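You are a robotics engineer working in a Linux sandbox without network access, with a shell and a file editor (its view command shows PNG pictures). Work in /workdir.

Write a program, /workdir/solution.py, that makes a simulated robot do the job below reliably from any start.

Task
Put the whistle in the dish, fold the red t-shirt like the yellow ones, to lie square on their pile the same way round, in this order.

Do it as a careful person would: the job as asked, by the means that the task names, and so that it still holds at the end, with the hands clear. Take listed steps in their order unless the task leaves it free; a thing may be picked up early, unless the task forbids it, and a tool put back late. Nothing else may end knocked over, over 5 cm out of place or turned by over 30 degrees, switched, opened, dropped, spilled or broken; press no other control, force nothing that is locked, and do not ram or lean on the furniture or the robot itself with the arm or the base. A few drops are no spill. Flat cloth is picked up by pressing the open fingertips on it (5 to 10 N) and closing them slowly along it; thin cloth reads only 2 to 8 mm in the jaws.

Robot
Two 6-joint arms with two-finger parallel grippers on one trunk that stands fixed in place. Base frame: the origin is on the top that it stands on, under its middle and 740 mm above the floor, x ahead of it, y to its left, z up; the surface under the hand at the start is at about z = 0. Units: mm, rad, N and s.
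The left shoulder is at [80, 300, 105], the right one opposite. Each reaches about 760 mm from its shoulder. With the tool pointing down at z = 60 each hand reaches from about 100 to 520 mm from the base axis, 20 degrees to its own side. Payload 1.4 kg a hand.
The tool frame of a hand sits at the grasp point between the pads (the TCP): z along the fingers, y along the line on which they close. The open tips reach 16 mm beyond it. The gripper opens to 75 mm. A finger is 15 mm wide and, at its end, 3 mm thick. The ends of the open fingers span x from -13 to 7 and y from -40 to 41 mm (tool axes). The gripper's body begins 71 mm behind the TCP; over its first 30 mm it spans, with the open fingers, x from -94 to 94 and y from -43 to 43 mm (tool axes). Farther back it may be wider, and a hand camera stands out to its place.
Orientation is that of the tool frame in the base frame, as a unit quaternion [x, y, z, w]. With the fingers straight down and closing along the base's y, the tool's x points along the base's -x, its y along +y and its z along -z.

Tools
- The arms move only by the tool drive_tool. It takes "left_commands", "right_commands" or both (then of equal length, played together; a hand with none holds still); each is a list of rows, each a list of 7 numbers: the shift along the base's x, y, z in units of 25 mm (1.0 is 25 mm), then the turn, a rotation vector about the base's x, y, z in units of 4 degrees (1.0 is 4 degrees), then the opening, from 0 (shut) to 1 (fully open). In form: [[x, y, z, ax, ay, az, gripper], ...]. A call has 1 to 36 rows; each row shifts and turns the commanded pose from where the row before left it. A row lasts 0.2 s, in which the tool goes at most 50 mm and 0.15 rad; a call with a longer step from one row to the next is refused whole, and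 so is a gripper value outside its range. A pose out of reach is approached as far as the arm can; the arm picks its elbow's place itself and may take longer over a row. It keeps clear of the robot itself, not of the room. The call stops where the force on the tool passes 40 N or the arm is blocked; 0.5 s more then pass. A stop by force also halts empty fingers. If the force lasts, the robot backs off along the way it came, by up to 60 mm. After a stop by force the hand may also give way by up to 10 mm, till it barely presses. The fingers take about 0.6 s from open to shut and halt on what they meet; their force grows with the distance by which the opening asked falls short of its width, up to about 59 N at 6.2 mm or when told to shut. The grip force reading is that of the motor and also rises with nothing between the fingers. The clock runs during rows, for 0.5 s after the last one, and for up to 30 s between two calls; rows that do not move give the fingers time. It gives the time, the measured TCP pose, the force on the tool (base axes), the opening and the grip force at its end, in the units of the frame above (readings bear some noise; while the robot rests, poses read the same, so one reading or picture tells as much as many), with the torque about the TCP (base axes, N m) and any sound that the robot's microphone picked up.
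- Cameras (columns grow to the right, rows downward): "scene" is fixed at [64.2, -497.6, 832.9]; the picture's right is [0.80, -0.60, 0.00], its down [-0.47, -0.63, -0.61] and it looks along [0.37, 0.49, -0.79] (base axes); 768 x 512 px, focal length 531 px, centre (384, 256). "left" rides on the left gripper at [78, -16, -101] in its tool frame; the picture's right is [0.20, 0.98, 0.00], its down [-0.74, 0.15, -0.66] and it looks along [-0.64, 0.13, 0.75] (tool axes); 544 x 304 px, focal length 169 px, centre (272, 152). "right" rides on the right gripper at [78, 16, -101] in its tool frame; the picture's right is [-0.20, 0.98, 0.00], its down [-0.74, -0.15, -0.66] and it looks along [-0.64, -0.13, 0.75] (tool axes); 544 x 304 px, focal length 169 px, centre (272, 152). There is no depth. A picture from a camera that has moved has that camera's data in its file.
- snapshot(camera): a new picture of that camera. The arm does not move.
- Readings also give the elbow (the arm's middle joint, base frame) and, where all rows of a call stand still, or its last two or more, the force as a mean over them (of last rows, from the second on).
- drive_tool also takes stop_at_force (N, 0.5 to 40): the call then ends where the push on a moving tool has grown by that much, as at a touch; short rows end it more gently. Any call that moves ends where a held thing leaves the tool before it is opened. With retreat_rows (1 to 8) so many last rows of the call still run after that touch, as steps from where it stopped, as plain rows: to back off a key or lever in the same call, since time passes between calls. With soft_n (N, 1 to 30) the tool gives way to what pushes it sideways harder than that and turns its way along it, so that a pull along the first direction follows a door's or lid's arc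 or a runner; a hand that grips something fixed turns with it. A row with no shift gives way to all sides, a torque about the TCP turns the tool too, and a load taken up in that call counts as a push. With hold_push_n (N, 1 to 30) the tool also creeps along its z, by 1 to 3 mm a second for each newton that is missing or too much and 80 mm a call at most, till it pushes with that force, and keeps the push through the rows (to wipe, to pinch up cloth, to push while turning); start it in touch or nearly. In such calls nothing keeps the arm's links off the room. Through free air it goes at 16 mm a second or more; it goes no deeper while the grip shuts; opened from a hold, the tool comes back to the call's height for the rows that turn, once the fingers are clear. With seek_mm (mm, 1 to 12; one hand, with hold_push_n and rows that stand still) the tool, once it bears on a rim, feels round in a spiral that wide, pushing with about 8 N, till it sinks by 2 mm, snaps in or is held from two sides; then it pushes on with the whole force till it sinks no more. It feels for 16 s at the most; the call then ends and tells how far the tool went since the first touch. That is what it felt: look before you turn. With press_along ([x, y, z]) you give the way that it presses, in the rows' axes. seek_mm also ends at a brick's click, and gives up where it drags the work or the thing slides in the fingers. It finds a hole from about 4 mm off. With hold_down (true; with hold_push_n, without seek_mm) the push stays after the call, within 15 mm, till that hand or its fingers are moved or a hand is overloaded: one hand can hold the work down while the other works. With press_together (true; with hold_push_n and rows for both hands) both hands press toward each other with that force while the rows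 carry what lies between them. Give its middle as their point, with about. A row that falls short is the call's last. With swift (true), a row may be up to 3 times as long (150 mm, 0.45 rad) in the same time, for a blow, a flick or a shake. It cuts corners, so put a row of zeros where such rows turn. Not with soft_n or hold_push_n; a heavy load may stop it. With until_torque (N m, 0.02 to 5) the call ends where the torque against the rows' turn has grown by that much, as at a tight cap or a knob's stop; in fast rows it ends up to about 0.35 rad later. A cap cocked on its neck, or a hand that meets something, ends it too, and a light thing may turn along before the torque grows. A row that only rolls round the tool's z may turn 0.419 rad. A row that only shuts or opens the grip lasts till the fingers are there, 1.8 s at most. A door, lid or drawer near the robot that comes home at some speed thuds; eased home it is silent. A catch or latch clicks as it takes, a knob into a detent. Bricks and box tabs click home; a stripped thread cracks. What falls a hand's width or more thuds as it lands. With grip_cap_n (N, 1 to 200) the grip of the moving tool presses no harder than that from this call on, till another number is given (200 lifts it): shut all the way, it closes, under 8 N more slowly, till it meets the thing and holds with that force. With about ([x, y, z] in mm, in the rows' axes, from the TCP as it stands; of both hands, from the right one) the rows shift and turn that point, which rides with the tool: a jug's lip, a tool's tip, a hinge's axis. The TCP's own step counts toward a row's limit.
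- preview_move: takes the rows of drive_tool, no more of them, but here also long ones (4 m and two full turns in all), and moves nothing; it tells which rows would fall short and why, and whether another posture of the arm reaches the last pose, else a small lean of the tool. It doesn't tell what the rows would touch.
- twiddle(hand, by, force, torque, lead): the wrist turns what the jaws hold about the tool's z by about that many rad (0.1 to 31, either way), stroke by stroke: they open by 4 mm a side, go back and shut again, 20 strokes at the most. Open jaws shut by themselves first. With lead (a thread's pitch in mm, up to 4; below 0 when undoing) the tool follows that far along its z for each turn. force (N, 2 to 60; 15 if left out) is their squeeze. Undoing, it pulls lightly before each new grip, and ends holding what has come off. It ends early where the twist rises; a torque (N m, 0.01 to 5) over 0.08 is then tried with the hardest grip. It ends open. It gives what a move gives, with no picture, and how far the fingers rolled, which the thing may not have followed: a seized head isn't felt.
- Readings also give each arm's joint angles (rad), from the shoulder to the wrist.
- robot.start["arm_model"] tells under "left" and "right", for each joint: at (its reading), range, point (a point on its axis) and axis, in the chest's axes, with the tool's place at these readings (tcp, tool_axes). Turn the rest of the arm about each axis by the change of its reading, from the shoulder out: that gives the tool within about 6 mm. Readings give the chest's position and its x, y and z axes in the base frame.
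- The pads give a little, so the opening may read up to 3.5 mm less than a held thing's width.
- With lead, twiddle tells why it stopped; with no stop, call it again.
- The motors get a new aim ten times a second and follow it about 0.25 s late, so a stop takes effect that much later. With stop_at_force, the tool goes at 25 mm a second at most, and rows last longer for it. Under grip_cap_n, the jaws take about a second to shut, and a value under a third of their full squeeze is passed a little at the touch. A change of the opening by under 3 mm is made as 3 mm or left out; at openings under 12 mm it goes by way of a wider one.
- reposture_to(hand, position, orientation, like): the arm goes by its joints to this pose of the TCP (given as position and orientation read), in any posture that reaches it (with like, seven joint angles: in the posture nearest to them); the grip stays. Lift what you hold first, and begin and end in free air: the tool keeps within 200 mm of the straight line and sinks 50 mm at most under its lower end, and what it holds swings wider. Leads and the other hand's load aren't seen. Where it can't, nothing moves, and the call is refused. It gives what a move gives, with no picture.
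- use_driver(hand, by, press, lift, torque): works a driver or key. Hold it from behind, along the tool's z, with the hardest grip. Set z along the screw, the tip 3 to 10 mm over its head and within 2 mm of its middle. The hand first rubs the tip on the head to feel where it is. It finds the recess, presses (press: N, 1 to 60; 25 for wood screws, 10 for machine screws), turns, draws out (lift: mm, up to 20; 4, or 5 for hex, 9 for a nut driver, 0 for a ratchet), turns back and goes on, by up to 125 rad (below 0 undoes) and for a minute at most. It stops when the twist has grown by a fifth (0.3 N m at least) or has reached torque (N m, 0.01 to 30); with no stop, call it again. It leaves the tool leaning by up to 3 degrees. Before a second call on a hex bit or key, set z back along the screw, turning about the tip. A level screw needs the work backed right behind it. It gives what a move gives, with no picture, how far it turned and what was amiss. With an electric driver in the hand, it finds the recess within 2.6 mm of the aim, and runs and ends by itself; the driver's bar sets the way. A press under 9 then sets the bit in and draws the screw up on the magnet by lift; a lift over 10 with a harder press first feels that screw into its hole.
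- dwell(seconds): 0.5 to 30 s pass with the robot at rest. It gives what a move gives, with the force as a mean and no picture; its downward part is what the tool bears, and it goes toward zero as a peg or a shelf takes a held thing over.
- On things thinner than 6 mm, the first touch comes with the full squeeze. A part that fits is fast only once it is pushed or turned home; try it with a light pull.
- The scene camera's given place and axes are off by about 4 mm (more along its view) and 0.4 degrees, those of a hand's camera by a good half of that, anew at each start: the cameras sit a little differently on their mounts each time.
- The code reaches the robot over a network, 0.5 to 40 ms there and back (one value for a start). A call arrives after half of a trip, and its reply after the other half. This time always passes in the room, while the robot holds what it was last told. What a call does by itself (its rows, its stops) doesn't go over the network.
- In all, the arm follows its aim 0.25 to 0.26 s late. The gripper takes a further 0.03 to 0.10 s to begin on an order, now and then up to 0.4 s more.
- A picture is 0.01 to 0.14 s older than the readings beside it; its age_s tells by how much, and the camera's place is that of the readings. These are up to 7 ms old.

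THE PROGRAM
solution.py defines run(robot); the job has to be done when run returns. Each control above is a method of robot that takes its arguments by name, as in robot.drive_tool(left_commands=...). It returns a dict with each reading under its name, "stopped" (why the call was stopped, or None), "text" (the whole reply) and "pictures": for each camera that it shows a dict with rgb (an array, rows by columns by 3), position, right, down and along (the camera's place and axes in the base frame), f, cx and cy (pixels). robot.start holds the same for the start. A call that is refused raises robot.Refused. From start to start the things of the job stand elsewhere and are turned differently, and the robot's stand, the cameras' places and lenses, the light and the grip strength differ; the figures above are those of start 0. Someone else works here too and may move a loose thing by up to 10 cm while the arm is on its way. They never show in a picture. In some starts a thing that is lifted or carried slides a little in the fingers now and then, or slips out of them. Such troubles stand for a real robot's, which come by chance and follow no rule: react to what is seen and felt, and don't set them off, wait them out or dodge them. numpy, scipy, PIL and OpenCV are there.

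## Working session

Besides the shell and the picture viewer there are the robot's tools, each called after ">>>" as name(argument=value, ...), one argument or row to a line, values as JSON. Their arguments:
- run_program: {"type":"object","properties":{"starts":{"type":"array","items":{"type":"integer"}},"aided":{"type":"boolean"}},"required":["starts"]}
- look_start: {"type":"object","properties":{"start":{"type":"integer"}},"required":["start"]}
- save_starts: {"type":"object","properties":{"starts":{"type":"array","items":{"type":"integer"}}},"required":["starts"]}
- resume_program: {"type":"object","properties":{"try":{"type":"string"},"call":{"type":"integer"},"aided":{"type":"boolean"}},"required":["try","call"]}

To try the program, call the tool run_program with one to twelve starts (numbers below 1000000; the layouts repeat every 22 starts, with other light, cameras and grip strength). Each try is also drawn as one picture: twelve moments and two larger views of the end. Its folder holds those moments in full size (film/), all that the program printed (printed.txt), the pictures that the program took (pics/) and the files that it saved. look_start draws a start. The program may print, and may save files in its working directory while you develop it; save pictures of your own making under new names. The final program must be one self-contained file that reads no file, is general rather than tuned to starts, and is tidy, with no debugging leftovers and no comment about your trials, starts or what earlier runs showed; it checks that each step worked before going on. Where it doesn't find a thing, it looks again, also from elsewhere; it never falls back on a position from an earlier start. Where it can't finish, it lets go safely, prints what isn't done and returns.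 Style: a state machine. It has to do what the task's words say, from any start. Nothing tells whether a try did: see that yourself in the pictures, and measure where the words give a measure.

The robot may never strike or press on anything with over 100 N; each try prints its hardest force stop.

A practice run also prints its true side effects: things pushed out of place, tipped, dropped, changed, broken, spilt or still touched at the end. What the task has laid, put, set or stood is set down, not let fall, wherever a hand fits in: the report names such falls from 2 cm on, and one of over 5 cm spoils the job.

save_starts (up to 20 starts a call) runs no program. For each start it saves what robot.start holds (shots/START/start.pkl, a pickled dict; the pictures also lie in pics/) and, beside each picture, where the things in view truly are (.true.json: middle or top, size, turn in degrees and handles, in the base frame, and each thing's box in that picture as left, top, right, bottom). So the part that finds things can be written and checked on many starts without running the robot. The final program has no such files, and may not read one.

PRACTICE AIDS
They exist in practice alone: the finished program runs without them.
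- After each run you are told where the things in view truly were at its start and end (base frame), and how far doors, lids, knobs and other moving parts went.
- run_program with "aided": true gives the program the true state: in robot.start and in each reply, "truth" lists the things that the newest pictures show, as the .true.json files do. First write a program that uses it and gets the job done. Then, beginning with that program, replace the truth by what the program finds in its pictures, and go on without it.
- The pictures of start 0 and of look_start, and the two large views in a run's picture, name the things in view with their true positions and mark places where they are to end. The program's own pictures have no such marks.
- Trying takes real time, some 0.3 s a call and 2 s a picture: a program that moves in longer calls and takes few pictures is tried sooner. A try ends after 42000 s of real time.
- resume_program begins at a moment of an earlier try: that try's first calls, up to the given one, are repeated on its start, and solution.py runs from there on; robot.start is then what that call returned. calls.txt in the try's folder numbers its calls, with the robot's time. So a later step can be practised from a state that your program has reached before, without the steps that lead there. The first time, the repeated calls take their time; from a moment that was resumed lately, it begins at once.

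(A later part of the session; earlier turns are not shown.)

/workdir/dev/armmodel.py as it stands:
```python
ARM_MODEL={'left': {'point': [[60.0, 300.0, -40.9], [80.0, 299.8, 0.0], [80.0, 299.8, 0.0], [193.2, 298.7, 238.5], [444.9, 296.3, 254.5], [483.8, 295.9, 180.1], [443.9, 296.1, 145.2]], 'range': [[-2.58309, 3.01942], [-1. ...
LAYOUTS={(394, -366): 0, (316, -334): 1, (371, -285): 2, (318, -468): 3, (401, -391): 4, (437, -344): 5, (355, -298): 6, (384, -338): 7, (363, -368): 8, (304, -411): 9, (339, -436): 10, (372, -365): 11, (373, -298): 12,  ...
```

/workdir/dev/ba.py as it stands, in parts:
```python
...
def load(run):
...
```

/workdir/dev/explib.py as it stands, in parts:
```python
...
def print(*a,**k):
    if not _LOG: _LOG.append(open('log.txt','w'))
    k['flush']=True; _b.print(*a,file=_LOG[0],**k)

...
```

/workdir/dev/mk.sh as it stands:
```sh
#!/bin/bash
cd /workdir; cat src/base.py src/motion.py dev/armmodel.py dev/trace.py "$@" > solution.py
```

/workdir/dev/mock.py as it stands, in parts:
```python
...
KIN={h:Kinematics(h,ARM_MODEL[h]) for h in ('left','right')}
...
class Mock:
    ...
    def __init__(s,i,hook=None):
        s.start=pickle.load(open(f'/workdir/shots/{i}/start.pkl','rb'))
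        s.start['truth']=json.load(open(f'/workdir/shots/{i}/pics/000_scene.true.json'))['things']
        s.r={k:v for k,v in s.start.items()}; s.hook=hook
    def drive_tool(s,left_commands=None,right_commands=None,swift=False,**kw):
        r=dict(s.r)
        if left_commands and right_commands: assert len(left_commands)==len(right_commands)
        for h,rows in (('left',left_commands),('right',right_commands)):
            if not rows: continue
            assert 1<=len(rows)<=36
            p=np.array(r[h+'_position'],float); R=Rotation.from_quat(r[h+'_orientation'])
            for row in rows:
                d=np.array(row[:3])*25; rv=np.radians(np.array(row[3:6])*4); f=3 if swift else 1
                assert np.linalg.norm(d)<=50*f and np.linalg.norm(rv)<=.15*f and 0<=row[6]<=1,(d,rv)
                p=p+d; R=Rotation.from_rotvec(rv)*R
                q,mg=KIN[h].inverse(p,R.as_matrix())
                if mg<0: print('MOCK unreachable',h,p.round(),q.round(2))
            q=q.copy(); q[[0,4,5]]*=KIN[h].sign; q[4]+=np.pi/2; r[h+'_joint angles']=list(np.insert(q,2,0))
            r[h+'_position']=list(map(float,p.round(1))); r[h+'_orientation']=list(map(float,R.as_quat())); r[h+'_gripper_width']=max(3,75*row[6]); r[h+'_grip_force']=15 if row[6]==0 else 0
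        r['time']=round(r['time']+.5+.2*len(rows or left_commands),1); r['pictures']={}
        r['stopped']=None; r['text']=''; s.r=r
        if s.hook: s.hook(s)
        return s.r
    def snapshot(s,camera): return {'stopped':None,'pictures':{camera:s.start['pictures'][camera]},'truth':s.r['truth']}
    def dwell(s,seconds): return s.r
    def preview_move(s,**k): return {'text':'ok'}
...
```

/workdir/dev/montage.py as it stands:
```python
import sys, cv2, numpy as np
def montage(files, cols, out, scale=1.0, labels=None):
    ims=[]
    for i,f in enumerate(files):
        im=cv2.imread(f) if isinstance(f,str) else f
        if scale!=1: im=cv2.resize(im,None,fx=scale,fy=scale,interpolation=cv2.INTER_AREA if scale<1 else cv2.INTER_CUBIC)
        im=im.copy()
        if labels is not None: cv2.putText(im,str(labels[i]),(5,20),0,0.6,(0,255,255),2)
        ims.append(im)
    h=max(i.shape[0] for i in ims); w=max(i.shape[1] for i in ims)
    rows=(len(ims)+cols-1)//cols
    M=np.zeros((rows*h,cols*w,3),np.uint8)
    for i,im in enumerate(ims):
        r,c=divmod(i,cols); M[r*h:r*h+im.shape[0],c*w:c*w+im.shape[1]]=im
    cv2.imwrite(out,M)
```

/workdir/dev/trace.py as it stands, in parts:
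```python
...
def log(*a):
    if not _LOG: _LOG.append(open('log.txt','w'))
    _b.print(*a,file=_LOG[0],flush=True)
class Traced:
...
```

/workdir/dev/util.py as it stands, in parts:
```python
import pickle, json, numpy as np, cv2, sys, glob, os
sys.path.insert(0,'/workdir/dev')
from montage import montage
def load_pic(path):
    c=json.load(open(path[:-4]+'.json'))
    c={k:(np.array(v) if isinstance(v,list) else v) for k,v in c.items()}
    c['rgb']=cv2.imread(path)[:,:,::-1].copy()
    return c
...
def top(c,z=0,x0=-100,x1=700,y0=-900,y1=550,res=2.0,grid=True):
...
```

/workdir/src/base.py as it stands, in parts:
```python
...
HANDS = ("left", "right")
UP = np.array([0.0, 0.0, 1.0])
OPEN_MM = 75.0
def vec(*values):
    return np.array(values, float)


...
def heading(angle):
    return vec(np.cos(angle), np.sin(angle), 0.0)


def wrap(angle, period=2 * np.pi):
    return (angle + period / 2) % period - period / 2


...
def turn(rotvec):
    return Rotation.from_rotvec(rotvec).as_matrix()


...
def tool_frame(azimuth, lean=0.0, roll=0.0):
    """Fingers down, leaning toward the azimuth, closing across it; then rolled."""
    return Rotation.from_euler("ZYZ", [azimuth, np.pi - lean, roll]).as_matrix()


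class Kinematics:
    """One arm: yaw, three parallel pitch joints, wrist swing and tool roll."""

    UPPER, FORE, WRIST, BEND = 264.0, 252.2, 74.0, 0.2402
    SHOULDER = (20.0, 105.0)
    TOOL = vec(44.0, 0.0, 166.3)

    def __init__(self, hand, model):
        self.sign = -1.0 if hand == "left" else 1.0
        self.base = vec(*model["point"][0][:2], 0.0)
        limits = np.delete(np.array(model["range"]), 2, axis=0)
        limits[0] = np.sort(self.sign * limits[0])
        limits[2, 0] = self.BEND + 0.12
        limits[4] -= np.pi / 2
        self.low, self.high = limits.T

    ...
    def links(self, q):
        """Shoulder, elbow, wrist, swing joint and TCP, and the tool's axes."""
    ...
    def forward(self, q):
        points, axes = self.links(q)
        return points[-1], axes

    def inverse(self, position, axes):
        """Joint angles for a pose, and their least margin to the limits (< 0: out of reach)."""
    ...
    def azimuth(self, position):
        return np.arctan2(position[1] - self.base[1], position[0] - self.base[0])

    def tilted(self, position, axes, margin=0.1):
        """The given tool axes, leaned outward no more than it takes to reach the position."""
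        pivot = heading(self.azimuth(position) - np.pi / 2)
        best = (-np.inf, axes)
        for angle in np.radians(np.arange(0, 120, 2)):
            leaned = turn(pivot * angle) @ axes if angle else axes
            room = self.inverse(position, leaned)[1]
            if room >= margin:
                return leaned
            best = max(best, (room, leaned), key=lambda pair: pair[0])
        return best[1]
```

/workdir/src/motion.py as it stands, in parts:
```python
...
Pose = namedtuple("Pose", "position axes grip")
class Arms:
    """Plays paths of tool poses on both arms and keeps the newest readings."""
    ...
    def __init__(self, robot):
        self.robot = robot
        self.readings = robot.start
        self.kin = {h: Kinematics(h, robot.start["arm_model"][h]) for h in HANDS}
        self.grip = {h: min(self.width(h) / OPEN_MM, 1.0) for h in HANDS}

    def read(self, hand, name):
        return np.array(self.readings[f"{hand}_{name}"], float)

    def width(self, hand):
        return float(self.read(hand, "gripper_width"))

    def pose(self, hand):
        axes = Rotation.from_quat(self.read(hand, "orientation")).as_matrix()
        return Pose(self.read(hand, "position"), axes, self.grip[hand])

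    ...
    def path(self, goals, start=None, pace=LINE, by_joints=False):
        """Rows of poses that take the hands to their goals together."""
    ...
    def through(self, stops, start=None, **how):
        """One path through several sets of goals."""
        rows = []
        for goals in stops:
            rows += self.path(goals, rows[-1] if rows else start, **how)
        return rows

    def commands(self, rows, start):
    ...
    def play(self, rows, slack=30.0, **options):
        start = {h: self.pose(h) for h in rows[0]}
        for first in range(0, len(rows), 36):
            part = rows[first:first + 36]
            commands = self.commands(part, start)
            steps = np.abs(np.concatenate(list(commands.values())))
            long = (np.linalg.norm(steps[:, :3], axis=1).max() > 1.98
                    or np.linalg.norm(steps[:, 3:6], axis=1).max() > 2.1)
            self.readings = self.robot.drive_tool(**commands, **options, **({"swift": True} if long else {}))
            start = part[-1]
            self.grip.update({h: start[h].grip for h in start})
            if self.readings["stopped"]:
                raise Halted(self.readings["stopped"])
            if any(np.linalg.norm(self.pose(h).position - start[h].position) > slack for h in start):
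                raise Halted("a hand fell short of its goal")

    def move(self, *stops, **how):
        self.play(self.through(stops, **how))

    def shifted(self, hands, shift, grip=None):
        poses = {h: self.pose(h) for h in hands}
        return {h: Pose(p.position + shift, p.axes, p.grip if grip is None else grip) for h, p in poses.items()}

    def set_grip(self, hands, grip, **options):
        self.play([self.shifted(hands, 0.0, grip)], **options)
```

View /workdir/runs/008_start4/film.png

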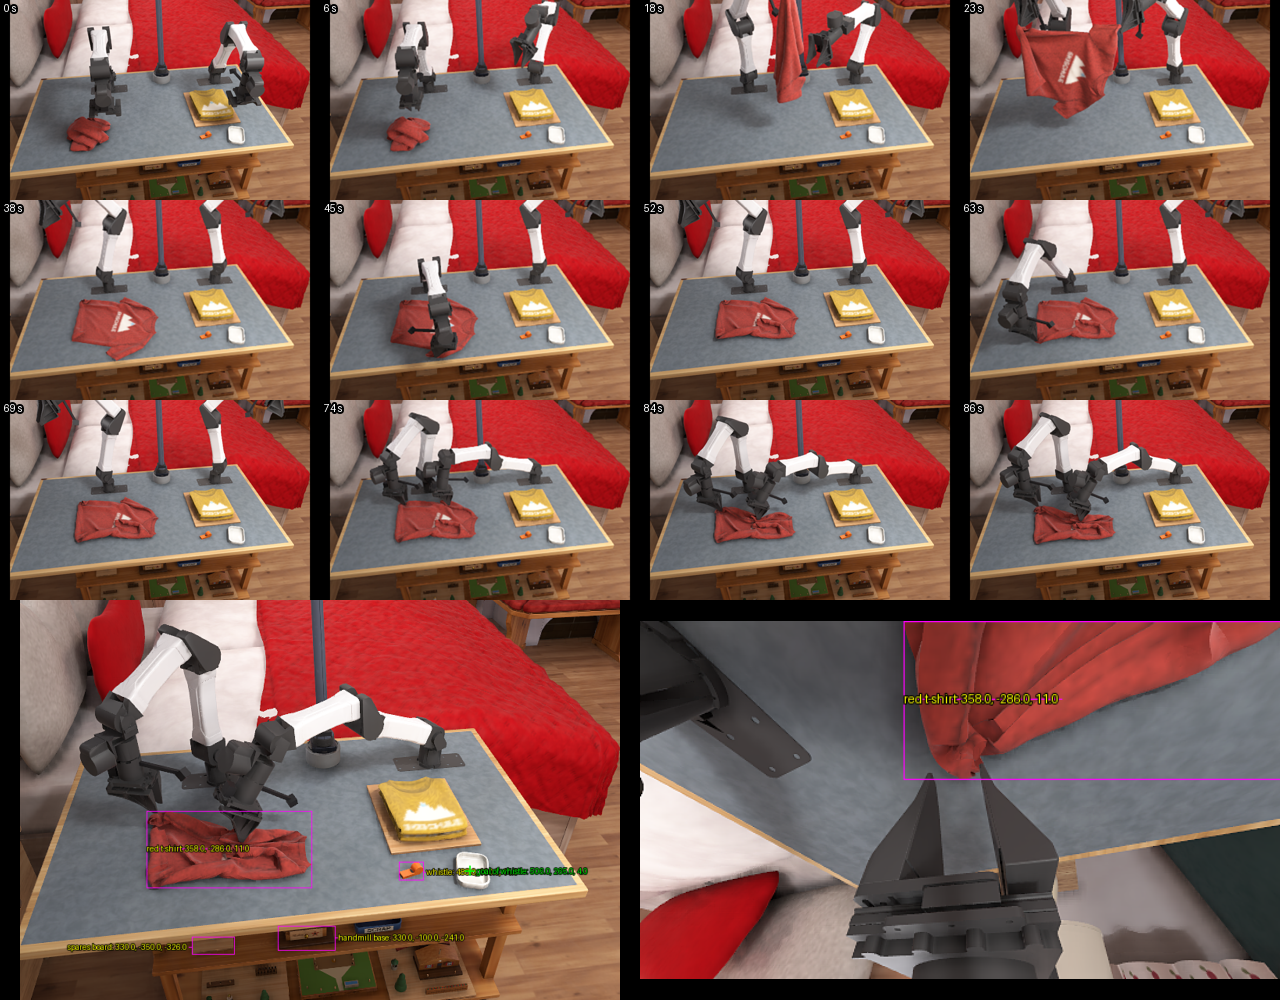

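```bash
cd /workdir && cat > dev/tops.py <<'E'
import sys; sys.path.insert(0,'/workdir/dev')
from util import *
# usage: tops.py res cols run:pic ...
res=float(sys.argv[1]); cols=int(sys.argv[2]); ims=[];L=[]
box=eval(os.environ.get('BOX','(80,620,-560,40)')); z=float(os.environ.get('Z',10))
for a in sys.argv[3:]:
    run,pics=a.split(':')
    fs=sorted(glob.glob(f'/workdir/runs/{run}/pics/*_scene.png'))
    if pics=='all': sel=fs[1:] if fs[0].endswith('000_scene.png') else fs
    else: sel=[fs[int(p)] if p.startswith('-') else glob.glob(f'/workdir/runs/{run}/pics/{int(p):03d}_*.png')[0] for p in pics.split(',')]
    for f in sel:
        ims.append(top(load_pic(f),z=z,x0=box[0],x1=box[1],y0=box[2],y1=box[3],res=res)); L.append(run.replace('start','')+' '+os.path.basename(f)[:3])
montage(ims,cols,'/workdir/dev/m0.png',1,L)
E
python3 dev/tops.py 1.2 3 008_start4:50,62,73; python3 - <<'E'
import sys; sys.path.insert(0,'/workdir/dev')
from util import *
fs=[glob.glob(f'/workdir/runs/008_start4/pics/{n:03d}_*.png')[0] for n in (40,44,52,56,64,70)]
montage(fs,3,'/workdir/dev/m1.png',0.9,[os.path.basename(f) for f in fs])
a=cv2.imread('/workdir/dev/m0.png'); b=cv2.imread('/workdir/dev/m1.png')
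b=cv2.resize(b,(a.shape[1],int(b.shape[0]*a.shape[1]/b.shape[1])))
cv2.imwrite('/workdir/dev/m0.png',np.vstack([a,b]))
E
```

```text
(no output)
```

View /workdir/dev/m0.png

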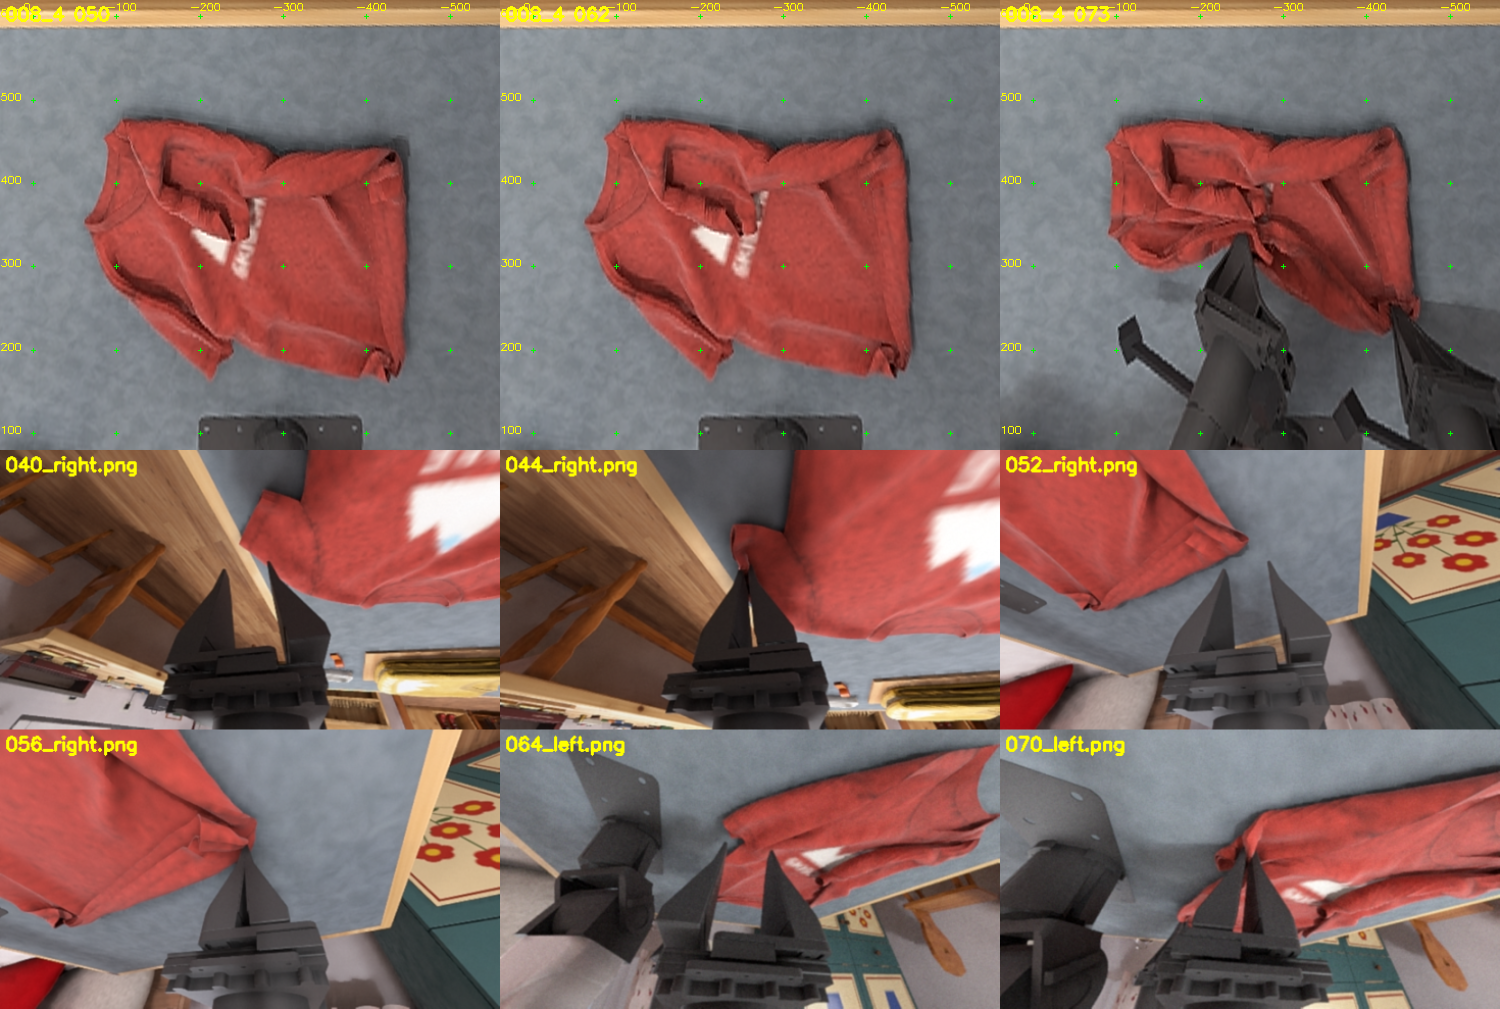

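```bash
cd /workdir && cat > dev/exp6.py <<'E'
def run(robot):
    raw=robot; robot=Traced(robot); A=Arms(robot)
    seed=int(abs(robot.start['pictures']['scene']['position'][0])*10); rng=np.random.default_rng(seed)
    up={h:Pose(*A.kin[h].forward(vec(0.9 if h=='left' else 0,0,1.2,1.3,0,0)),.5) for h in HANDS}
    A.move(up,pace=A.QUICK,by_joints=True)
    out=[]
    def ask(kind,goals,via=None):
        rows=A.through(([via] if via else [])+[goals],by_joints=True,pace=(90,.35))
        rows=rows[::-1][::1+(len(rows)-1)//36][::-1]
        try: t=raw.preview_move(**A.commands(rows,{h:A.pose(h) for h in rows[0]}))['text']
        except robot.Refused as e: t='REFUSED '+str(e)
        out.append(dict(kind=kind,q={h:A.kin[h].inverse(*rows[-1][h][:2])[0].tolist() for h in goals},n=len(rows),text=t,
            path=[{h:A.kin[h].inverse(*r[h][:2])[0].tolist() for h in r} for r in rows]))
    k=A.kin['right']; n=0
    while n<130:
        a=rng.uniform(-1.2,1.2); p=k.base+heading(a)*rng.uniform(70,200)+UP*rng.choice([20,20,60,120])
        R=turn(heading(a-np.pi/2)*rng.uniform(-.6,.4))@tool_frame(a+rng.uniform(-1.9,1.9))
        if k.inverse(p,R)[1]<.1: continue
        n+=1; v=p+heading(a)*120+UP*20
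        ask('base',{'right':Pose(p,R,.5)},{'right':Pose(v,R,.5)})
    n=0
    while n<130:
        c=vec(rng.uniform(130,480),rng.uniform(-250,150),rng.choice([20,20,60,250])); d=heading(np.pi/2+rng.uniform(-1.9,1.9))*rng.uniform(40,130)
        G={}
        for h,p in (('left',c+d),('right',c-d)):
            R=A.kin[h].tilted(p,tool_frame(A.kin[h].azimuth(p)+rng.uniform(-1.8,1.8)))
            if A.kin[h].inverse(p,R)[1]>.09 and np.linalg.norm((p-A.kin[h].base)[:2])>200: G[h]=Pose(p,R,.5)
        if len(G)<2: continue
        n+=1
        ask('pair',G)
    _json.dump(out,open('previews.json','w'))
E
dev/mk.sh dev/exp6.py && python3 dev/mock.py 4 | cut -c1-150 | tail -3
```

```text
=== start 4
[1] w0 t1.3 | l [268, 562, 295] F[0, 0, -1] w37.5 g0 | r [395, -300, 295] F[0, 0, 0] w37.5 g0  
```

>>> run_program(
  starts=[0,1,2,3],
)

```text
start 0: the program ran to its end; ended at 5 s after 261 calls; force stops 0; side effects: none; picture: runs/009_start0/film.png
truly, at the start (base frame, mm): whistle middle [472.0, 152.0, 11.0], turned 66.0 degrees; dish top [505.0, 248.0, 4.0], turned -170.0 degrees; red t-shirt middle [394.0, -366.0, 28.0], its own corners (two of the hem, then the upper outer ends) [[420.0, -312.0, 36.0], [419.0, -369.0, 1.0], [364.0, -412.0, 1.0], [396.0, -258.0, 15.0]], the middle of its top edge [337.0, -343.0, 2.0], 20% lying open; folded yellow t-shirt middle [282.0, 242.0, 39.0], turned 86.0 degrees; folded yellow t-shirt middle [279.0, 248.0, 18.0], turned 86.0 degrees; dish middle [505.0, 248.0, 9.0], turned -170.0 degrees; laundry board middle [281.0, 244.0, 4.0], turned 86.0 degrees
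truly, at the end (base frame, mm): whistle middle [472.0, 152.0, 11.0], turned 66.0 degrees; dish top [505.0, 248.0, 4.0], turned -170.0 degrees; red t-shirt middle [394.0, -366.0, 28.0], its own corners (two of the hem, then the upper outer ends) [[420.0, -312.0, 36.0], [419.0, -369.0, 1.0], [364.0, -412.0, 1.0], [396.0, -258.0, 15.0]], the middle of its top edge [337.0, -343.0, 2.0], 20% lying open; folded yellow t-shirt middle [282.0, 242.0, 39.0], turned 86.0 degrees; folded yellow t-shirt middle [279.0, 248.0, 18.0], turned 86.0 degrees; laundry board middle [281.0, 244.0, 4.0], turned 86.0 degrees

start 1: the program ran to its end; ended at 12 s after 261 calls; force stops 0; side effects: none; picture: runs/009_start1/film.png
truly, at the start (base frame, mm): whistle middle [507.0, 156.0, 11.0], turned 118.0 degrees; dish top [514.0, 308.0, 4.0], turned 95.0 degrees; red t-shirt middle [316.0, -334.0, 28.0], its own corners (two of the hem, then the upper outer ends) [[316.0, -274.0, 36.0], [340.0, -325.0, 1.0], [311.0, -388.0, 1.0], [270.0, -237.0, 15.0]], the middle of its top edge [256.0, -339.0, 2.0], 20% lying open; folded yellow t-shirt middle [280.0, 222.0, 39.0], turned 84.0 degrees; dish middle [514.0, 308.0, 9.0], turned 95.0 degrees; folded yellow t-shirt middle [278.0, 230.0, 18.0], turned 84.0 degrees; laundry board middle [279.0, 224.0, 4.0], turned 84.0 degrees
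truly, at the end (base frame, mm): whistle middle [507.0, 156.0, 11.0], turned 118.0 degrees; dish top [514.0, 308.0, 4.0], turned 95.0 degrees; red t-shirt middle [316.0, -334.0, 28.0], its own corners (two of the hem, then the upper outer ends) [[316.0, -274.0, 36.0], [340.0, -325.0, 1.0], [311.0, -388.0, 1.0], [270.0, -237.0, 15.0]], the middle of its top edge [256.0, -339.0, 2.0], 20% lying open; folded yellow t-shirt middle [280.0, 222.0, 39.0], turned 84.0 degrees; folded yellow t-shirt middle [278.0, 230.0, 18.0], turned 84.0 degrees; laundry board middle [279.0, 224.0, 4.0], turned 84.0 degrees

start 2: the program ran to its end; ended at 5 s after 261 calls; force stops 0; side effects: none; picture: runs/009_start2/film.png
truly, at the start (base frame, mm): whistle middle [513.0, 158.0, 11.0], turned 81.0 degrees; dish top [521.0, 288.0, 4.0], turned 81.0 degrees; red t-shirt middle [371.0, -285.0, 28.0], its own corners (two of the hem, then the upper outer ends) [[361.0, -226.0, 36.0], [393.0, -272.0, 1.0], [374.0, -339.0, 1.0], [310.0, -196.0, 15.0]], the middle of its top edge [312.0, -300.0, 2.0], 20% lying open; folded yellow t-shirt middle [292.0, 261.0, 39.0], turned 83.0 degrees; folded yellow t-shirt middle [290.0, 271.0, 18.0], turned 82.0 degrees; laundry board middle [291.0, 263.0, 4.0], turned 82.0 degrees; dish middle [521.0, 288.0, 9.0], turned 81.0 degrees
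truly, at the end (base frame, mm): whistle middle [513.0, 158.0, 11.0], turned 81.0 degrees; dish top [521.0, 288.0, 4.0], turned 81.0 degrees; red t-shirt middle [371.0, -285.0, 28.0], its own corners (two of the hem, then the upper outer ends) [[361.0, -226.0, 36.0], [393.0, -272.0, 1.0], [374.0, -339.0, 1.0], [310.0, -196.0, 15.0]], the middle of its top edge [312.0, -300.0, 2.0], 20% lying open; folded yellow t-shirt middle [292.0, 261.0, 39.0], turned 83.0 degrees; folded yellow t-shirt middle [290.0, 271.0, 18.0], turned 82.0 degrees; laundry board middle [291.0, 263.0, 4.0], turned 82.0 degrees

start 3: the program ran to its end; ended at 8 s after 261 calls; force stops 0; side effects: none; picture: runs/009_start3/film.png
truly, at the start (base frame, mm): whistle middle [435.0, 11.0, 11.0], turned 66.0 degrees; dish top [466.0, 142.0, 4.0], turned 92.0 degrees; red t-shirt middle [318.0, -468.0, 28.0], its own corners (two of the hem, then the upper outer ends) [[312.0, -408.0, 36.0], [341.0, -457.0, 1.0], [317.0, -523.0, 1.0], [263.0, -375.0, 15.0]], the middle of its top edge [258.0, -478.0, 2.0], 20% lying open; dish middle [466.0, 142.0, 9.0], turned 92.0 degrees; folded yellow t-shirt middle [262.0, 121.0, 39.0], turned 92.0 degrees; folded yellow t-shirt middle [256.0, 123.0, 18.0], turned 91.0 degrees; laundry board middle [261.0, 123.0, 4.0], turned 92.0 degrees
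truly, at the end (base frame, mm): whistle middle [435.0, 11.0, 11.0], turned 66.0 degrees; dish top [466.0, 142.0, 4.0], turned 92.0 degrees; red t-shirt middle [318.0, -468.0, 28.0], its own corners (two of the hem, then the upper outer ends) [[312.0, -408.0, 36.0], [341.0, -457.0, 1.0], [317.0, -523.0, 1.0], [263.0, -375.0, 15.0]], the middle of its top edge [258.0, -478.0, 2.0], 20% lying open
```

```bash
cd /workdir && cat > /tmp/a.py <<'E'
import json,re,collections,sys
sys.path[:0]=['src','dev']
from base import *
from armmodel import ARM_MODEL
K={h:Kinematics(h,ARM_MODEL[h]) for h in HANDS}
D=sum([json.load(open(f'runs/009_start{s}/previews.json')) for s in range(4)],[])
cnt=collections.Counter((d['kind'],tuple(sorted(set(re.findall(r'the arm would [a-z \']+|REFUSED.{30}|every row is in reach',d['text']))))) for d in D)
for k,v in cnt.items(): print(k,v)
for d in [d for d in D if 'short' in d['text'] and d['kind']=='base'][:2]+[d for d in D if 'short' in d['text'] and d['kind']=='pair'][:3]: print(d['n'],d['text'][:500])
E
python3 /tmp/a.py
```

```text
('base', ('every row is in reach',)) 366
('base', ("the arm would meet the robot's body",)) 154
('pair', ('every row is in reach',)) 297
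('pair', ('the arm would meet the other arm',)) 211
('pair', ("the arm would meet the robot's body",)) 8
('pair', ('the arm would meet the other arm', "the arm would meet the robot's body")) 2
('pair', ()) 2
7 right hand would fall short: row 7 (row 7: the arm would meet the robot's body; short by 22.0 mm and 0.0 rad; no clear posture reaches the last pose from here)
8 right hand would fall short: row 8 (row 8: the arm would meet the robot's body; short by 7.0 mm and 0.0 rad; no clear posture reaches the last pose from here; it does with the tool turned by [-0.14, -0.227, -0.017] rad about the base axes)
10 left hand would fall short: row 8, 9, 10 (row 8: the arm would meet the other arm; short by 8.0 mm and 0.035 rad; another posture of the arm reaches the last pose)
9 right hand would fall short: row 8 (row 8: the arm would meet the other arm; short by 54.0 mm and 0.087 rad; another posture of the arm reaches the last pose)
11 left hand would fall short: row 8, 9 (row 8: the arm would meet the other arm; short by 40.0 mm and 0.052 rad; another posture of the arm reaches the last pose)
right hand would fall short: row 8, 9 (row 8: the arm would meet the other arm; short by 9.0 mm and 0.052 rad; another posture of the arm reaches the last pose)
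```

```bash
cd /workdir && cat > dev/fitcaps.py <<'E'
import json,re,collections,sys
sys.path[:0]=['/workdir/src','/workdir/dev']
from base import *
from armmodel import ARM_MODEL
K={h:Kinematics(h,ARM_MODEL[h]) for h in HANDS}
D=sum([json.load(open(f'/workdir/runs/009_start{s}/previews.json')) for s in range(4)],[])
names=['base','shoulder','upper','elbow','fore','wrist','swing','motor','body','rail','cam','finger','tip']
def spheres(h,q):
    P,R=K[h].links(np.array(q)); s=-K[h].sign
    S=[(K[h].base+UP*30,0),(K[h].base+UP*65,0),(P[0],1)]
    S+=[(P[0]+(P[1]-P[0])*t,2) for t in (.2,.4,.6,.8)]+[(P[1],3)]
    S+=[(P[1]+(P[2]-P[1])*t,4) for t in (.2,.4,.6,.8)]+[(P[2],5),(P[3],6)]
    T=lambda *v:P[4]+R@vec(*v)
    S+=[(T(0,0,-160),7),(T(0,0,-120),7),(T(0,0,-85),8),(T(0,40,-85),9),(T(0,-40,-85),9),(T(80,-16*s,-101),10),(T(45,-8*s,-101),12),(T(0,0,-45),11),(T(0,0,-5),12)]
    return np.array([x for x,_ in S]),np.array([i for _,i in S])
X=[];Y=[];kind=[]
for d in D:
    t=d['text']
    if d['kind']=='base':
        if 'short' in t and 'body' not in t: continue
        M=np.min([np.linalg.norm((lambda P:P[12:,None]-P[None,:6])(spheres('right',r['right'])[0]),axis=2) for r in d['path'][-3:]],0)
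        I=spheres('right',d['q']['right'])[1]; X.append((M,I[12:],I[:6])); Y.append('short' in t); kind.append(0)
    else:
        if 'short' in t and 'other arm' not in t: continue
        M=np.min([np.linalg.norm(spheres('left',r['left'])[0][:,None]-spheres('right',r['right'])[0][None],axis=2) for r in d['path'][-5:]],0)
        I=spheres('right',d['q']['right'])[1]; X.append((M,I,I)); Y.append('short' in t); kind.append(1)
Y=np.array(Y); kind=np.array(kind)
r0=vec(45,45,35,45,32,40,40,35,40,25,20,30,20)
def clr(r): return np.array([(M-r[a][:,None]-r[b][None]).min() for M,a,b in X])
def loss(r): c=clr(r); return np.logaddexp(0,np.where(Y,c,-c)/3).sum()+((r-r0)**2).sum()/200
r=optimize.minimize(loss,r0,method='L-BFGS-B').x; c=clr(r)
print(dict(zip(names,r.round())))
for k in (0,1):
    m=kind==k; print(k,'acc',np.mean((c[m]<0)==Y[m]),'max clearance of a meeting',np.sort(c[m&Y])[-6:].round(),'min of a clear',np.sort(c[m&~Y])[:6].round())
E
python3 dev/fitcaps.py
```

```text
{'base': np.float64(45.0), 'shoulder': np.float64(51.0), 'upper': np.float64(55.0), 'elbow': np.float64(45.0), 'fore': np.float64(52.0), 'wrist': np.float64(25.0), 'swing': np.float64(64.0), 'motor': np.float64(24.0), 'body': np.float64(22.0), 'rail': np.float64(9.0), 'cam': np.float64(5.0), 'finger': np.float64(36.0), 'tip': np.float64(10.0)}
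0 acc 0.9519230769230769 max clearance of a meeting [ 6.  7.  8.  8.  9. 10.] min of a clear [-14.  -7.  -7.  -5.  -5.  -4.]
1 acc 0.9137254901960784 max clearance of a meeting [12. 13. 15. 15. 16. 21.] min of a clear [-119.  -61.  -58.  -34.  -15.  -11.]
```

```bash
cd /workdir && python3 - <<'E'
s=open('src/base.py').read()
i=s.index("    def tilted(")
s=s[:i]+'''    def spheres(self, q):
        """Centres and radii of balls that stand for the arm, from its base to the fingertips."""
        joints, axes = self.links(q)
        shares = vec(0.2, 0.4, 0.6, 0.8, 1.0)[:, None]
        in_tool = np.array([[0, 0, -160], [0, 0, -120], [0, 0, -85], [80, 16 * self.sign, -101],
                            [45, 8 * self.sign, -101], [0, 0, -45], [0, 0, -5]])
        centres = np.vstack([self.base + 30 * UP, self.base + 65 * UP, joints[0],
                             joints[0] + shares * (joints[1] - joints[0]),
                             joints[1] + shares * (joints[2] - joints[1]),
                             joints[3], joints[4] + in_tool @ axes.T])
        return centres, self.RADII

    def own_clearance(self, q):
        """Gap between the hand and the lower part of its own arm."""
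        centres, radii = self.spheres(q)
        return gap((centres[12:], radii[12:]), (centres[:6], radii[:6]))

    def room(self, position, axes):
        """At least 1 where a pose is safely in reach and clear of the arm itself."""
        q, margin = self.inverse(position, axes)
        if margin < 0.1 or np.linalg.norm((position - self.base)[:2]) > 280:
            return margin / 0.1
        return min(margin / 0.1, 1 + (self.own_clearance(q) - 10) / 40)

    def tilted(self, position, axes):
        """The given tool axes, leaned outward or inward no more than it takes to reach the position."""
        pivot = heading(self.azimuth(position) - np.pi / 2)
        best = (-np.inf, axes)
        for angle in sorted(np.radians(np.arange(-36, 120, 2)), key=abs):
            leaned = turn(pivot * angle) @ axes if angle else axes
            room = self.room(position, leaned)
            if room >= 1:
                return leaned
            best = max(best, (room, leaned), key=lambda pair: pair[0])
        return best[1]

    def facing(self, position, azimuth, limit=1.75):
        """Tool axes that face as nearly along the azimuth as the wrist can roll."""
        own = self.azimuth(position)
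        return self.tilted(position, tool_frame(own + np.clip(wrap(azimuth - own), -limit, limit)))
'''
s=s.replace('''    TOOL = vec(44.0, 0.0, 166.3)
''','''    TOOL = vec(44.0, 0.0, 166.3)
    RADII = vec(45, 45, 51, 55, 55, 55, 55, 45, 52, 52, 52, 52, 25, 64, 26, 26, 26, 8, 10, 36, 10)
''')
s=s.replace('''class Kinematics:''','''def gap(balls, others):
    """Least distance between two sets of balls, each given as centres and radii."""
    distances = np.linalg.norm(balls[0][:, None] - others[0][None], axis=2)
    return np.min(distances - balls[1][:, None] - others[1][None])


class Kinematics:''')
open('src/base.py','w').write(s)
s=open('src/motion.py').read()
s=s.replace('''        self.grip = {h: min(self.width(h) / OPEN_MM, 1.0) for h in HANDS}
''','''        self.grip = {h: min(self.width(h) / OPEN_MM, 1.0) for h in HANDS}
        self.preload = {h: np.zeros(3) for h in HANDS}
''')
s=s.replace('''        start = {h: self.pose(h) for h in rows[0]}
        for first''','''        start = {h: self.pose(h) for h in rows[0]}
        for first''')
open('src/motion.py','w').write(s)
E
cat > /tmp/a.py <<'E'
import sys; sys.path[:0]=['src','dev']
from base import *
from armmodel import ARM_MODEL
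k=Kinematics('right',ARM_MODEL['right'])
for z in (20,70,120):
  print('z',z)
  for r in (70,80,90,100,110,120,140,160,180,200):
    p=k.base+vec(r,0,z); o=[]
    for roll in (0,30,60,90,105):
        R=k.tilted(p,tool_frame(np.radians(roll))); o.append('%4d%s'%(np.degrees(np.arcsin(R[0,2])),' ' if k.room(p,R)>=1 else 'x'))
    print(r,*o)
print('max r by z (roll 0 / 90): tilt')
for z in (20,100,200,300,400,450,500,550,600):
    o=[]
    for r in (150,200,300,400,500,600,650,700,750):
        p=k.base+vec(r,0,z); s=''
        for roll in (0,90):
            R=k.tilted(p,tool_frame(np.radians(roll))); s+='%4d'%np.degrees(np.arctan2(R[0,2],-R[2,2])) if k.room(p,R)>=1 else '   x'
        o.append(f'{r}:{s}')
    print(z,' | '.join(o))
E
python3 /tmp/a.py
```

```text
z 20
70   32x   36x   73x  -35x  -35x
80   34x   40x  -34   -34   -34 
90   36x   44x  -21   -22   -22 
100  -35x   42x   -9   -10   -10 
110  -35x  -31     0     0    -4 
120  -31   -25     0     0     0 
140  -17    -7     0     0     0 
160   -3     0     0     0     0 
180    0     0     0     0     0 
200    0     0     0     0     0 
z 70
70   38x  -35x  -29x   77x   68x
80   40x  -35x  -29x   76x   68x
90   42x  -35x  -32x   73x   24x
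100  -35x  -35x  -21   -22   -18x
110  -35x  -27    -7    -8    -8 
120  -34   -15     0     0     0 
140   -9    -5     0     0     0 
160    0     0     0     0     0 
180    0     0     0     0     0 
200    0     0     0     0     0 
z 120
70   16x   22x   16x   62x   68x
80    6x   10x   18x   62x   76x
90    2x    4x   10x   70x   80x
100   -1x   -1x    6    22x   84x
110   -5x   -3x    2    10    15 
120   -5x    0     0     4     9 
140    0     0     0     0     1 
160    0     0     0     0     0 
180    0     0     0     0     0 
200    0     0     0     0     0 
max r by z (roll 0 / 90): tilt
20 150:  -7   0 | 200:   0   0 | 300:   0   0 | 400:   0   0 | 500:  10   2 | 600:  32  22 | 650:  44  34 | 700:  56  48 | 750:  74  66
100 150:   0   0 | 200:   0   0 | 300:   0   0 | 400:   2   0 | 500:  18   9 | 600:  38  28 | 650:  50  40 | 700:  62  52 | 750:  78  70
200 150:  20  26 | 200:  14  15 | 300:  12   9 | 400:  18  13 | 500:  32  22 | 600:  50  40 | 650:  59  50 | 700:  72  64 | 750:  88  82
300 150:  46   x | 200:  38  38 | 300:  34  29 | 400:  36  29 | 500:  48  38 | 600:  64  56 | 650:  74  66 | 700:  86  78 | 750: 110   x
400 150:  62   x | 200:  58  58 | 300:  54  48 | 400:  56  48 | 500:  68  58 | 600:  82  72 | 650:  92  82 | 700: 108 100 | 750:   x   x
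450 150:  72   x | 200:  66  66 | 300:  62  56 | 400:  68  58 | 500:  78  68 | 600:  92  82 | 650: 102  94 | 700:   x   x | 750:   x   x
500 150:   x   x | 200:  76  72 | 300:  74  66 | 400:  78  68 | 500:  88  78 | 600: 104  94 | 650: 118 109 | 700:   x   x | 750:   x   x
550 150:   x   x | 200:  86  80 | 300:  86  76 | 400:  90  80 | 500:  98  89 | 600: 116 108 | 650:   x   x | 700:   x   x | 750:   x   x
600 150:   x   x | 200:  98  88 | 300:  98  88 | 400: 102  92 | 500: 112 102 | 600:   x   x | 650:   x   x | 700:   x   x | 750:   x   x
```

```bash
cd /workdir && python3 - <<'E'
s=open('src/motion.py').read()
s=s.replace('''        start = {h: self.pose(h) for h in rows[0]}
        for first''','''        start = {h: self.pose(h) for h in rows[0]}
        start = {h: p._replace(position=p.position - self.preload.pop(h, 0.0) * UP) for h, p in start.items()}
        for first''')
s=s.replace("self.preload = {h: np.zeros(3) for h in HANDS}","self.preload = {}")
open('src/motion.py','w').write(s)
E
cat > dev/exp5lib.py <<'E'

def pinch_frame(A,h,p,closing,weight=1.0,after=None):
    k=A.kin[h]; best=None; p=vec(p[0],p[1],20)
    for az in np.radians(np.arange(-180,180,15))+closing:
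        for lean in sorted(np.radians(np.arange(-30,36,5)),key=abs):
            R=tool_frame(az,lean)
            if k.room(p,R)>=1:
                cost=weight*abs(wrap(az+np.pi/2-closing,np.pi))+abs(lean)+.1*abs(wrap(az-k.azimuth(p)))
                if after is not None: cost+=max(0,abs(wrap(az+after[1]-k.azimuth(after[0])))-1.75)
                if best is None or cost<best[0]: best=(cost,R,az)
                break
    log('plan',h,np.round(p),best and (round(best[0],2),np.degrees(best[2]).round()))
    return best[1:]
PARK={'left':vec(1.0,-.3,1.0,1.3,0,0),'right':vec(-1.0,-.3,1.0,1.3,0,0)}
def park(A,hands=HANDS):
    A.move({h:Pose(*A.kin[h].forward(PARK[h]),.5) for h in hands},pace=A.QUICK,by_joints=True)
def pinch(A,T,g=.5,push=6,z=22,snap=True):
    """T: hand -> (p,R)"""
    hover={h:Pose(vec(p[0],p[1],z+60)-(R[:,2]*vec(1,1,0))*30,R,g) for h,(p,R) in T.items()}
    A.move(hover,pace=A.QUICK,by_joints=True)
    if snap:
        for h in T: A.robot.snapshot(camera=h)
    at=lambda zz:{h:Pose(vec(p[0],p[1],zz)-(R[:,2]*vec(1,1,0))*10,R,g) for h,(p,R) in T.items()}
    rows=A.path(at(z+24),pace=(25,.14)); rows+=A.path(at(z),rows[-1],pace=(8.1,.14))
    A.play(rows)
    A.play([A.shifted(T,0.,g)]*3+[A.shifted(T,UP*.2*(k%2),g*(1-k/4)) for k in range(1,5)]+[A.shifted(T,0.,0)],hold_push_n=push)
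    A.preload={h:16 for h in T}
    if snap:
        for h in T: A.robot.snapshot(camera=h)
def arc(a,b,height,z1,n=6,z0=20):
    return [vec(*(a+(b-a)*(1-np.cos(t))/2)[:2],z0+(z1-z0)*t/np.pi+height*np.sin(t)) for t in np.linspace(0,np.pi,n+1)]
def release(A,hands,g=.45):
    A.set_grip(hands,g)
    P={h:A.pose(h) for h in hands}
    A.move({h:p._replace(position=p.position-25*p.axes[:,2]) for h,p in P.items()},{h:p._replace(position=p.position-30*p.axes[:,2]+45*UP) for h,p in P.items()},pace=(30,.14))
def fold(A,moves,closing,z1=32,g=.5,hk=.4,z=22,step=40,weight=1.0):
    P={h:arc(vec(*a,0),vec(*b,0),hk*np.linalg.norm(vec(*a)-vec(*b)),z1) for h,(a,b) in moves.items()}
    F={h:pinch_frame(A,h,P[h][0],closing,weight,(P[h][-1],0)) for h in moves}
    pinch(A,{h:(P[h][0],F[h][0]) for h in moves},g=g,z=z)
    A.move(*[{h:Pose(P[h][k],A.kin[h].facing(P[h][k],F[h][1]),0) for h in moves} for k in range(1,7)],pace=(step,.14))
    A.robot.snapshot(camera='scene')
    release(A,list(moves))
    park(A,list(moves)); A.robot.snapshot(camera='scene')
def relay(A,pl,pr,yc,L,x_end,speed=60,closing=None,g=.5):
    pl,pr=vec(*pl,20),vec(*pr,20); d=pl-pr; a0=np.arctan2(d[1],d[0]); w=np.linalg.norm(d)/2; c0=(pl+pr)/2; tw=wrap(np.pi/2-a0)
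    F={h:pinch_frame(A,h,p,a0+np.pi/2 if closing is None else closing,.5,(vec(x_end,yc+s*w,0),tw)) for h,p,s in (('left',pl,1),('right',pr,-1))}
    pinch(A,{'left':(pl,F['left'][0]),'right':(pr,F['right'][0])},g=g)
    def both(c,s,w):
        P={'left':c+heading(a0+tw*s)*w,'right':c-heading(a0+tw*s)*w}
        return {h:Pose(p,A.kin[h].facing(p,F[h][1]+tw*s),0) for h,p in P.items()}
    top=vec(400,yc,L+60)
    A.move(*[both(c0+(top-c0)*s,s,w-5) for s in (.15,.4,.7,1)],pace=(70,.25))
    for k in range(8):
        f=(A.read('right','force')[1]-A.read('left','force')[1])/2
        if f>3.5: break
        P={h:A.pose(h) for h in HANDS}
        A.move({h:P[h]._replace(position=P[h].position+vec(0,12*s,0)) for h,s in (('left',1),('right',-1))})
    A.robot.snapshot(camera='scene')
    w=(A.pose('left').position[1]-A.pose('right').position[1])/2-3
    a=vec(x_end+L+25,yc,L+35); b=vec(x_end,yc,30)
    rows=A.through([both(a,1,w)],pace=(48,.2))
    rows+=A.through([both(a+(b-a)*s,1,w) for s in (.25,.5,.75,1)],rows[-1],pace=(speed,.25))
    A.play(rows)
    A.robot.snapshot(camera='scene')
    release(A,HANDS); park(A); A.robot.snapshot(camera='scene')
E
cat > dev/exp5.py <<'E'
def run(robot):
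    robot=Traced(robot); A=Arms(robot)
    relay(A,(290,-110),(482,-130),-150,370,175)
    robot.dwell(seconds=.5)
E
dev/mk.sh dev/exp5lib.py dev/exp5.py && python3 dev/mock.py 4 | cut -c1-150 | grep -v snap
```

```text
=== start 4
MOCK unreachable left [345. -63. 282.] [-0.93  0.7   0.24  1.56 -0.04  0.06]
MOCK unreachable left [357. -58. 323.] [-0.91  0.63  0.24  1.5  -0.02  0.23]
MOCK unreachable left [371. -58. 364.] [-0.92  0.59  0.24  1.4  -0.08  0.39]
MOCK unreachable left [386. -58. 405.] [-0.91  0.55  0.24  1.29 -0.1   0.55]
MOCK unreachable left [400. -58. 446.] [-0.9   0.52  0.24  1.16 -0.08  0.73]
plan left [ 290. -110.   20.] (np.float64(0.1), np.float64(354.0))
plan right [ 482. -130.   20.] (np.float64(0.15), np.float64(369.0))
[1] w0 t1.5 | l [290, -110, 82] F[0, 0, -1] w37.5 g0 | r [482, -130, 82] F[0, 0, 0] w37.5 g0  
[4] w0 t3.0 | l [290, -110, 22] F[0, 0, -1] w37.5 g0 | r [482, -130, 22] F[0, 0, 0] w37.5 g0  
[5] w0 t5.1 | l [290, -110, 22] F[0, 0, -1] w3 g15 | r [482, -130, 22] F[0, 0, 0] w3 g15  
[8] w0 t7.6 | l [400, -58, 446] F[0, 0, -1] w3 g15 | r [400, -242, 446] F[0, 0, 0] w3 g15  
[9] w0 t8.3 | l [400, -46, 446] F[0, 0, -1] w3 g15 | r [400, -254, 446] F[0, 0, 0] w3 g15  
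[10] w0 t9.0 | l [400, -34, 446] F[0, 0, -1] w3 g15 | r [400, -266, 446] F[0, 0, 0] w3 g15  
[11] w0 t9.7 | l [400, -22, 446] F[0, 0, -1] w3 g15 | r [400, -278, 446] F[0, 0, 0] w3 g15  
[12] w0 t10.4 | l [400, -10, 446] F[0, 0, -1] w3 g15 | r [400, -290, 446] F[0, 0, 0] w3 g15  
[13] w0 t11.1 | l [400, 2, 446] F[0, 0, -1] w3 g15 | r [400, -302, 446] F[0, 0, 0] w3 g15  
[14] w0 t11.8 | l [400, 14, 446] F[0, 0, -1] w3 g15 | r [400, -314, 446] F[0, 0, 0] w3 g15  
[15] w0 t12.5 | l [400, 26, 446] F[0, 0, -1] w3 g15 | r [400, -326, 446] F[0, 0, 0] w3 g15  
[16] w0 t13.2 | l [400, 38, 446] F[0, 0, -1] w3 g15 | r [400, -338, 446] F[0, 0, 0] w3 g15  
[18] w0 t16.9 | l [175, 34, 30] F[0, 0, -1] w3 g15 | r [175, -334, 30] F[0, 0, 0] w3 g15  
[20] w0 t17.6 | l [175, 34, 30] F[0, 0, -1] w33.75 g0 | r [175, -334, 30] F[0, 0, 0] w33.75 g0  
[21] w0 t18.7 | l [175, 34, 105] F[0, 0, -1] w33.75 g0 | r [175, -334, 105] F[0, 0, 0] w33.75 g0  
[22] w0 t21.2 | l [197, 514, 443] F[0, 0, -1] w37.5 g0 | r [197, -514, 443] F[0, 0, 0] w37.5 g0  
[24] w0 t21.2 | l [197, 514, 443] F[0, 0, -1] w37.5 g0 | r [197, -514, 443] F[0, 0, 0] w37.5 g0  
```

```bash
cd /workdir && sed -i 's/limits\[2, 0\] = self.BEND + 0.12/limits[2, 0] = self.BEND + 0.4/' src/base.py && python3 - <<'E'
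s=open('dev/mock.py').read()
s=s.replace("            for row in rows:\n","            p[2]-=s.pre.pop(h,0)\n            if kw.get('hold_push_n'): s.pre[h]=16\n            for row in rows:\n",1)
s=s.replace("s.hook=hook","s.hook=hook; s.pre={}")
s=s.replace("if mg<0:","if mg<0 and (q[2]<.45 or np.delete(np.minimum(q-KIN[h].low,KIN[h].high-q),2).min()<0):")
open('dev/mock.py','w').write(s)
E
sed -i 's/for k in range(8):/for k in range(4):/' dev/exp5lib.py
dev/mk.sh dev/exp5lib.py dev/exp5.py && python3 dev/mock.py 4 | cut -c1-150 | grep MOCK
```

```text
(no output)
```

>>> resume_program(
  try="006_start4",
  call=30,
  aided=true,
)

```text
start 4: the program crashed; ended at 38 s after 1 calls; force stops 0; side effects: none; picture: runs/010_start4/film.png
truly, at the start (base frame, mm): whistle middle [488.0, 130.0, 11.0], turned 105.0 degrees; dish top [506.0, 265.0, 4.0], turned -18.0 degrees; red t-shirt middle [401.0, -391.0, 28.0], its own corners (two of the hem, then the upper outer ends) [[405.0, -331.0, 36.0], [426.0, -384.0, 1.0], [391.0, -445.0, 1.0], [363.0, -290.0, 15.0]], the middle of its top edge [341.0, -391.0, 2.0], 20% lying open; dish middle [506.0, 265.0, 9.0], turned -18.0 degrees; folded yellow t-shirt middle [289.0, 207.0, 39.0], turned 91.0 degrees; folded yellow t-shirt middle [285.0, 209.0, 18.0], turned 90.0 degrees; laundry board middle [288.0, 208.0, 4.0], turned 91.0 degrees
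truly, at the end (base frame, mm): whistle middle [488.0, 130.0, 11.0], turned 105.0 degrees; dish top [506.0, 265.0, 4.0], turned -18.0 degrees; red t-shirt middle [336.0, -274.0, 6.0], its own corners (two of the hem, then the upper outer ends) [[182.0, -421.0, 21.0], [413.0, -406.0, 18.0], [545.0, -257.0, 1.0], [207.0, -232.0, 28.0]], the middle of its top edge [381.0, -85.0, 2.0], 79% lying open; folded yellow t-shirt middle [289.0, 207.0, 39.0], turned 91.0 degrees; folded yellow t-shirt middle [285.0, 209.0, 18.0], turned 90.0 degrees; laundry board middle [288.0, 208.0, 4.0], turned 91.0 degrees; handmill base middle [330.0, -100.0, -241.0], turned 90.0 degrees; dish middle [506.0, 265.0, 9.0], turned -18.0 degrees
Traceback (most recent call last):
  File "solution.py", line 363, in run
    relay(A,(290,-110),(482,-130),-150,370,175)
    ~~~~~^^^^^^^^^^^^^^^^^^^^^^^^^^^^^^^^^^^^^^
  File "solution.py", line 342, in relay
    pinch(A,{'left':(pl,F['left'][0]),'right':(pr,F['right'][0])},g=g)
    ~~~~~^^^^^^^^^^^^^^^^^^^^^^^^^^^^^^^^^^^^^^^^^^^^^^^^^^^^^^^^^^^^^
  File "solution.py", line 315, in pinch
    A.move(hover,pace=A.QUICK,by_joints=True)
    ~~~~~~^^^^^^^^^^^^^^^^^^^^^^^^^^^^^^^^^^^
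  File "solution.py", line 254, in move
    self.play(self.through(stops, **how))
    ~~~~~~~~~^^^^^^^^^^^^^^^^^^^^^^^^^^^^
  File "solution.py", line 251, in play
    raise Halted("a hand fell short of its goal")
<run_path>.Halted: a hand fell short of its goal
```

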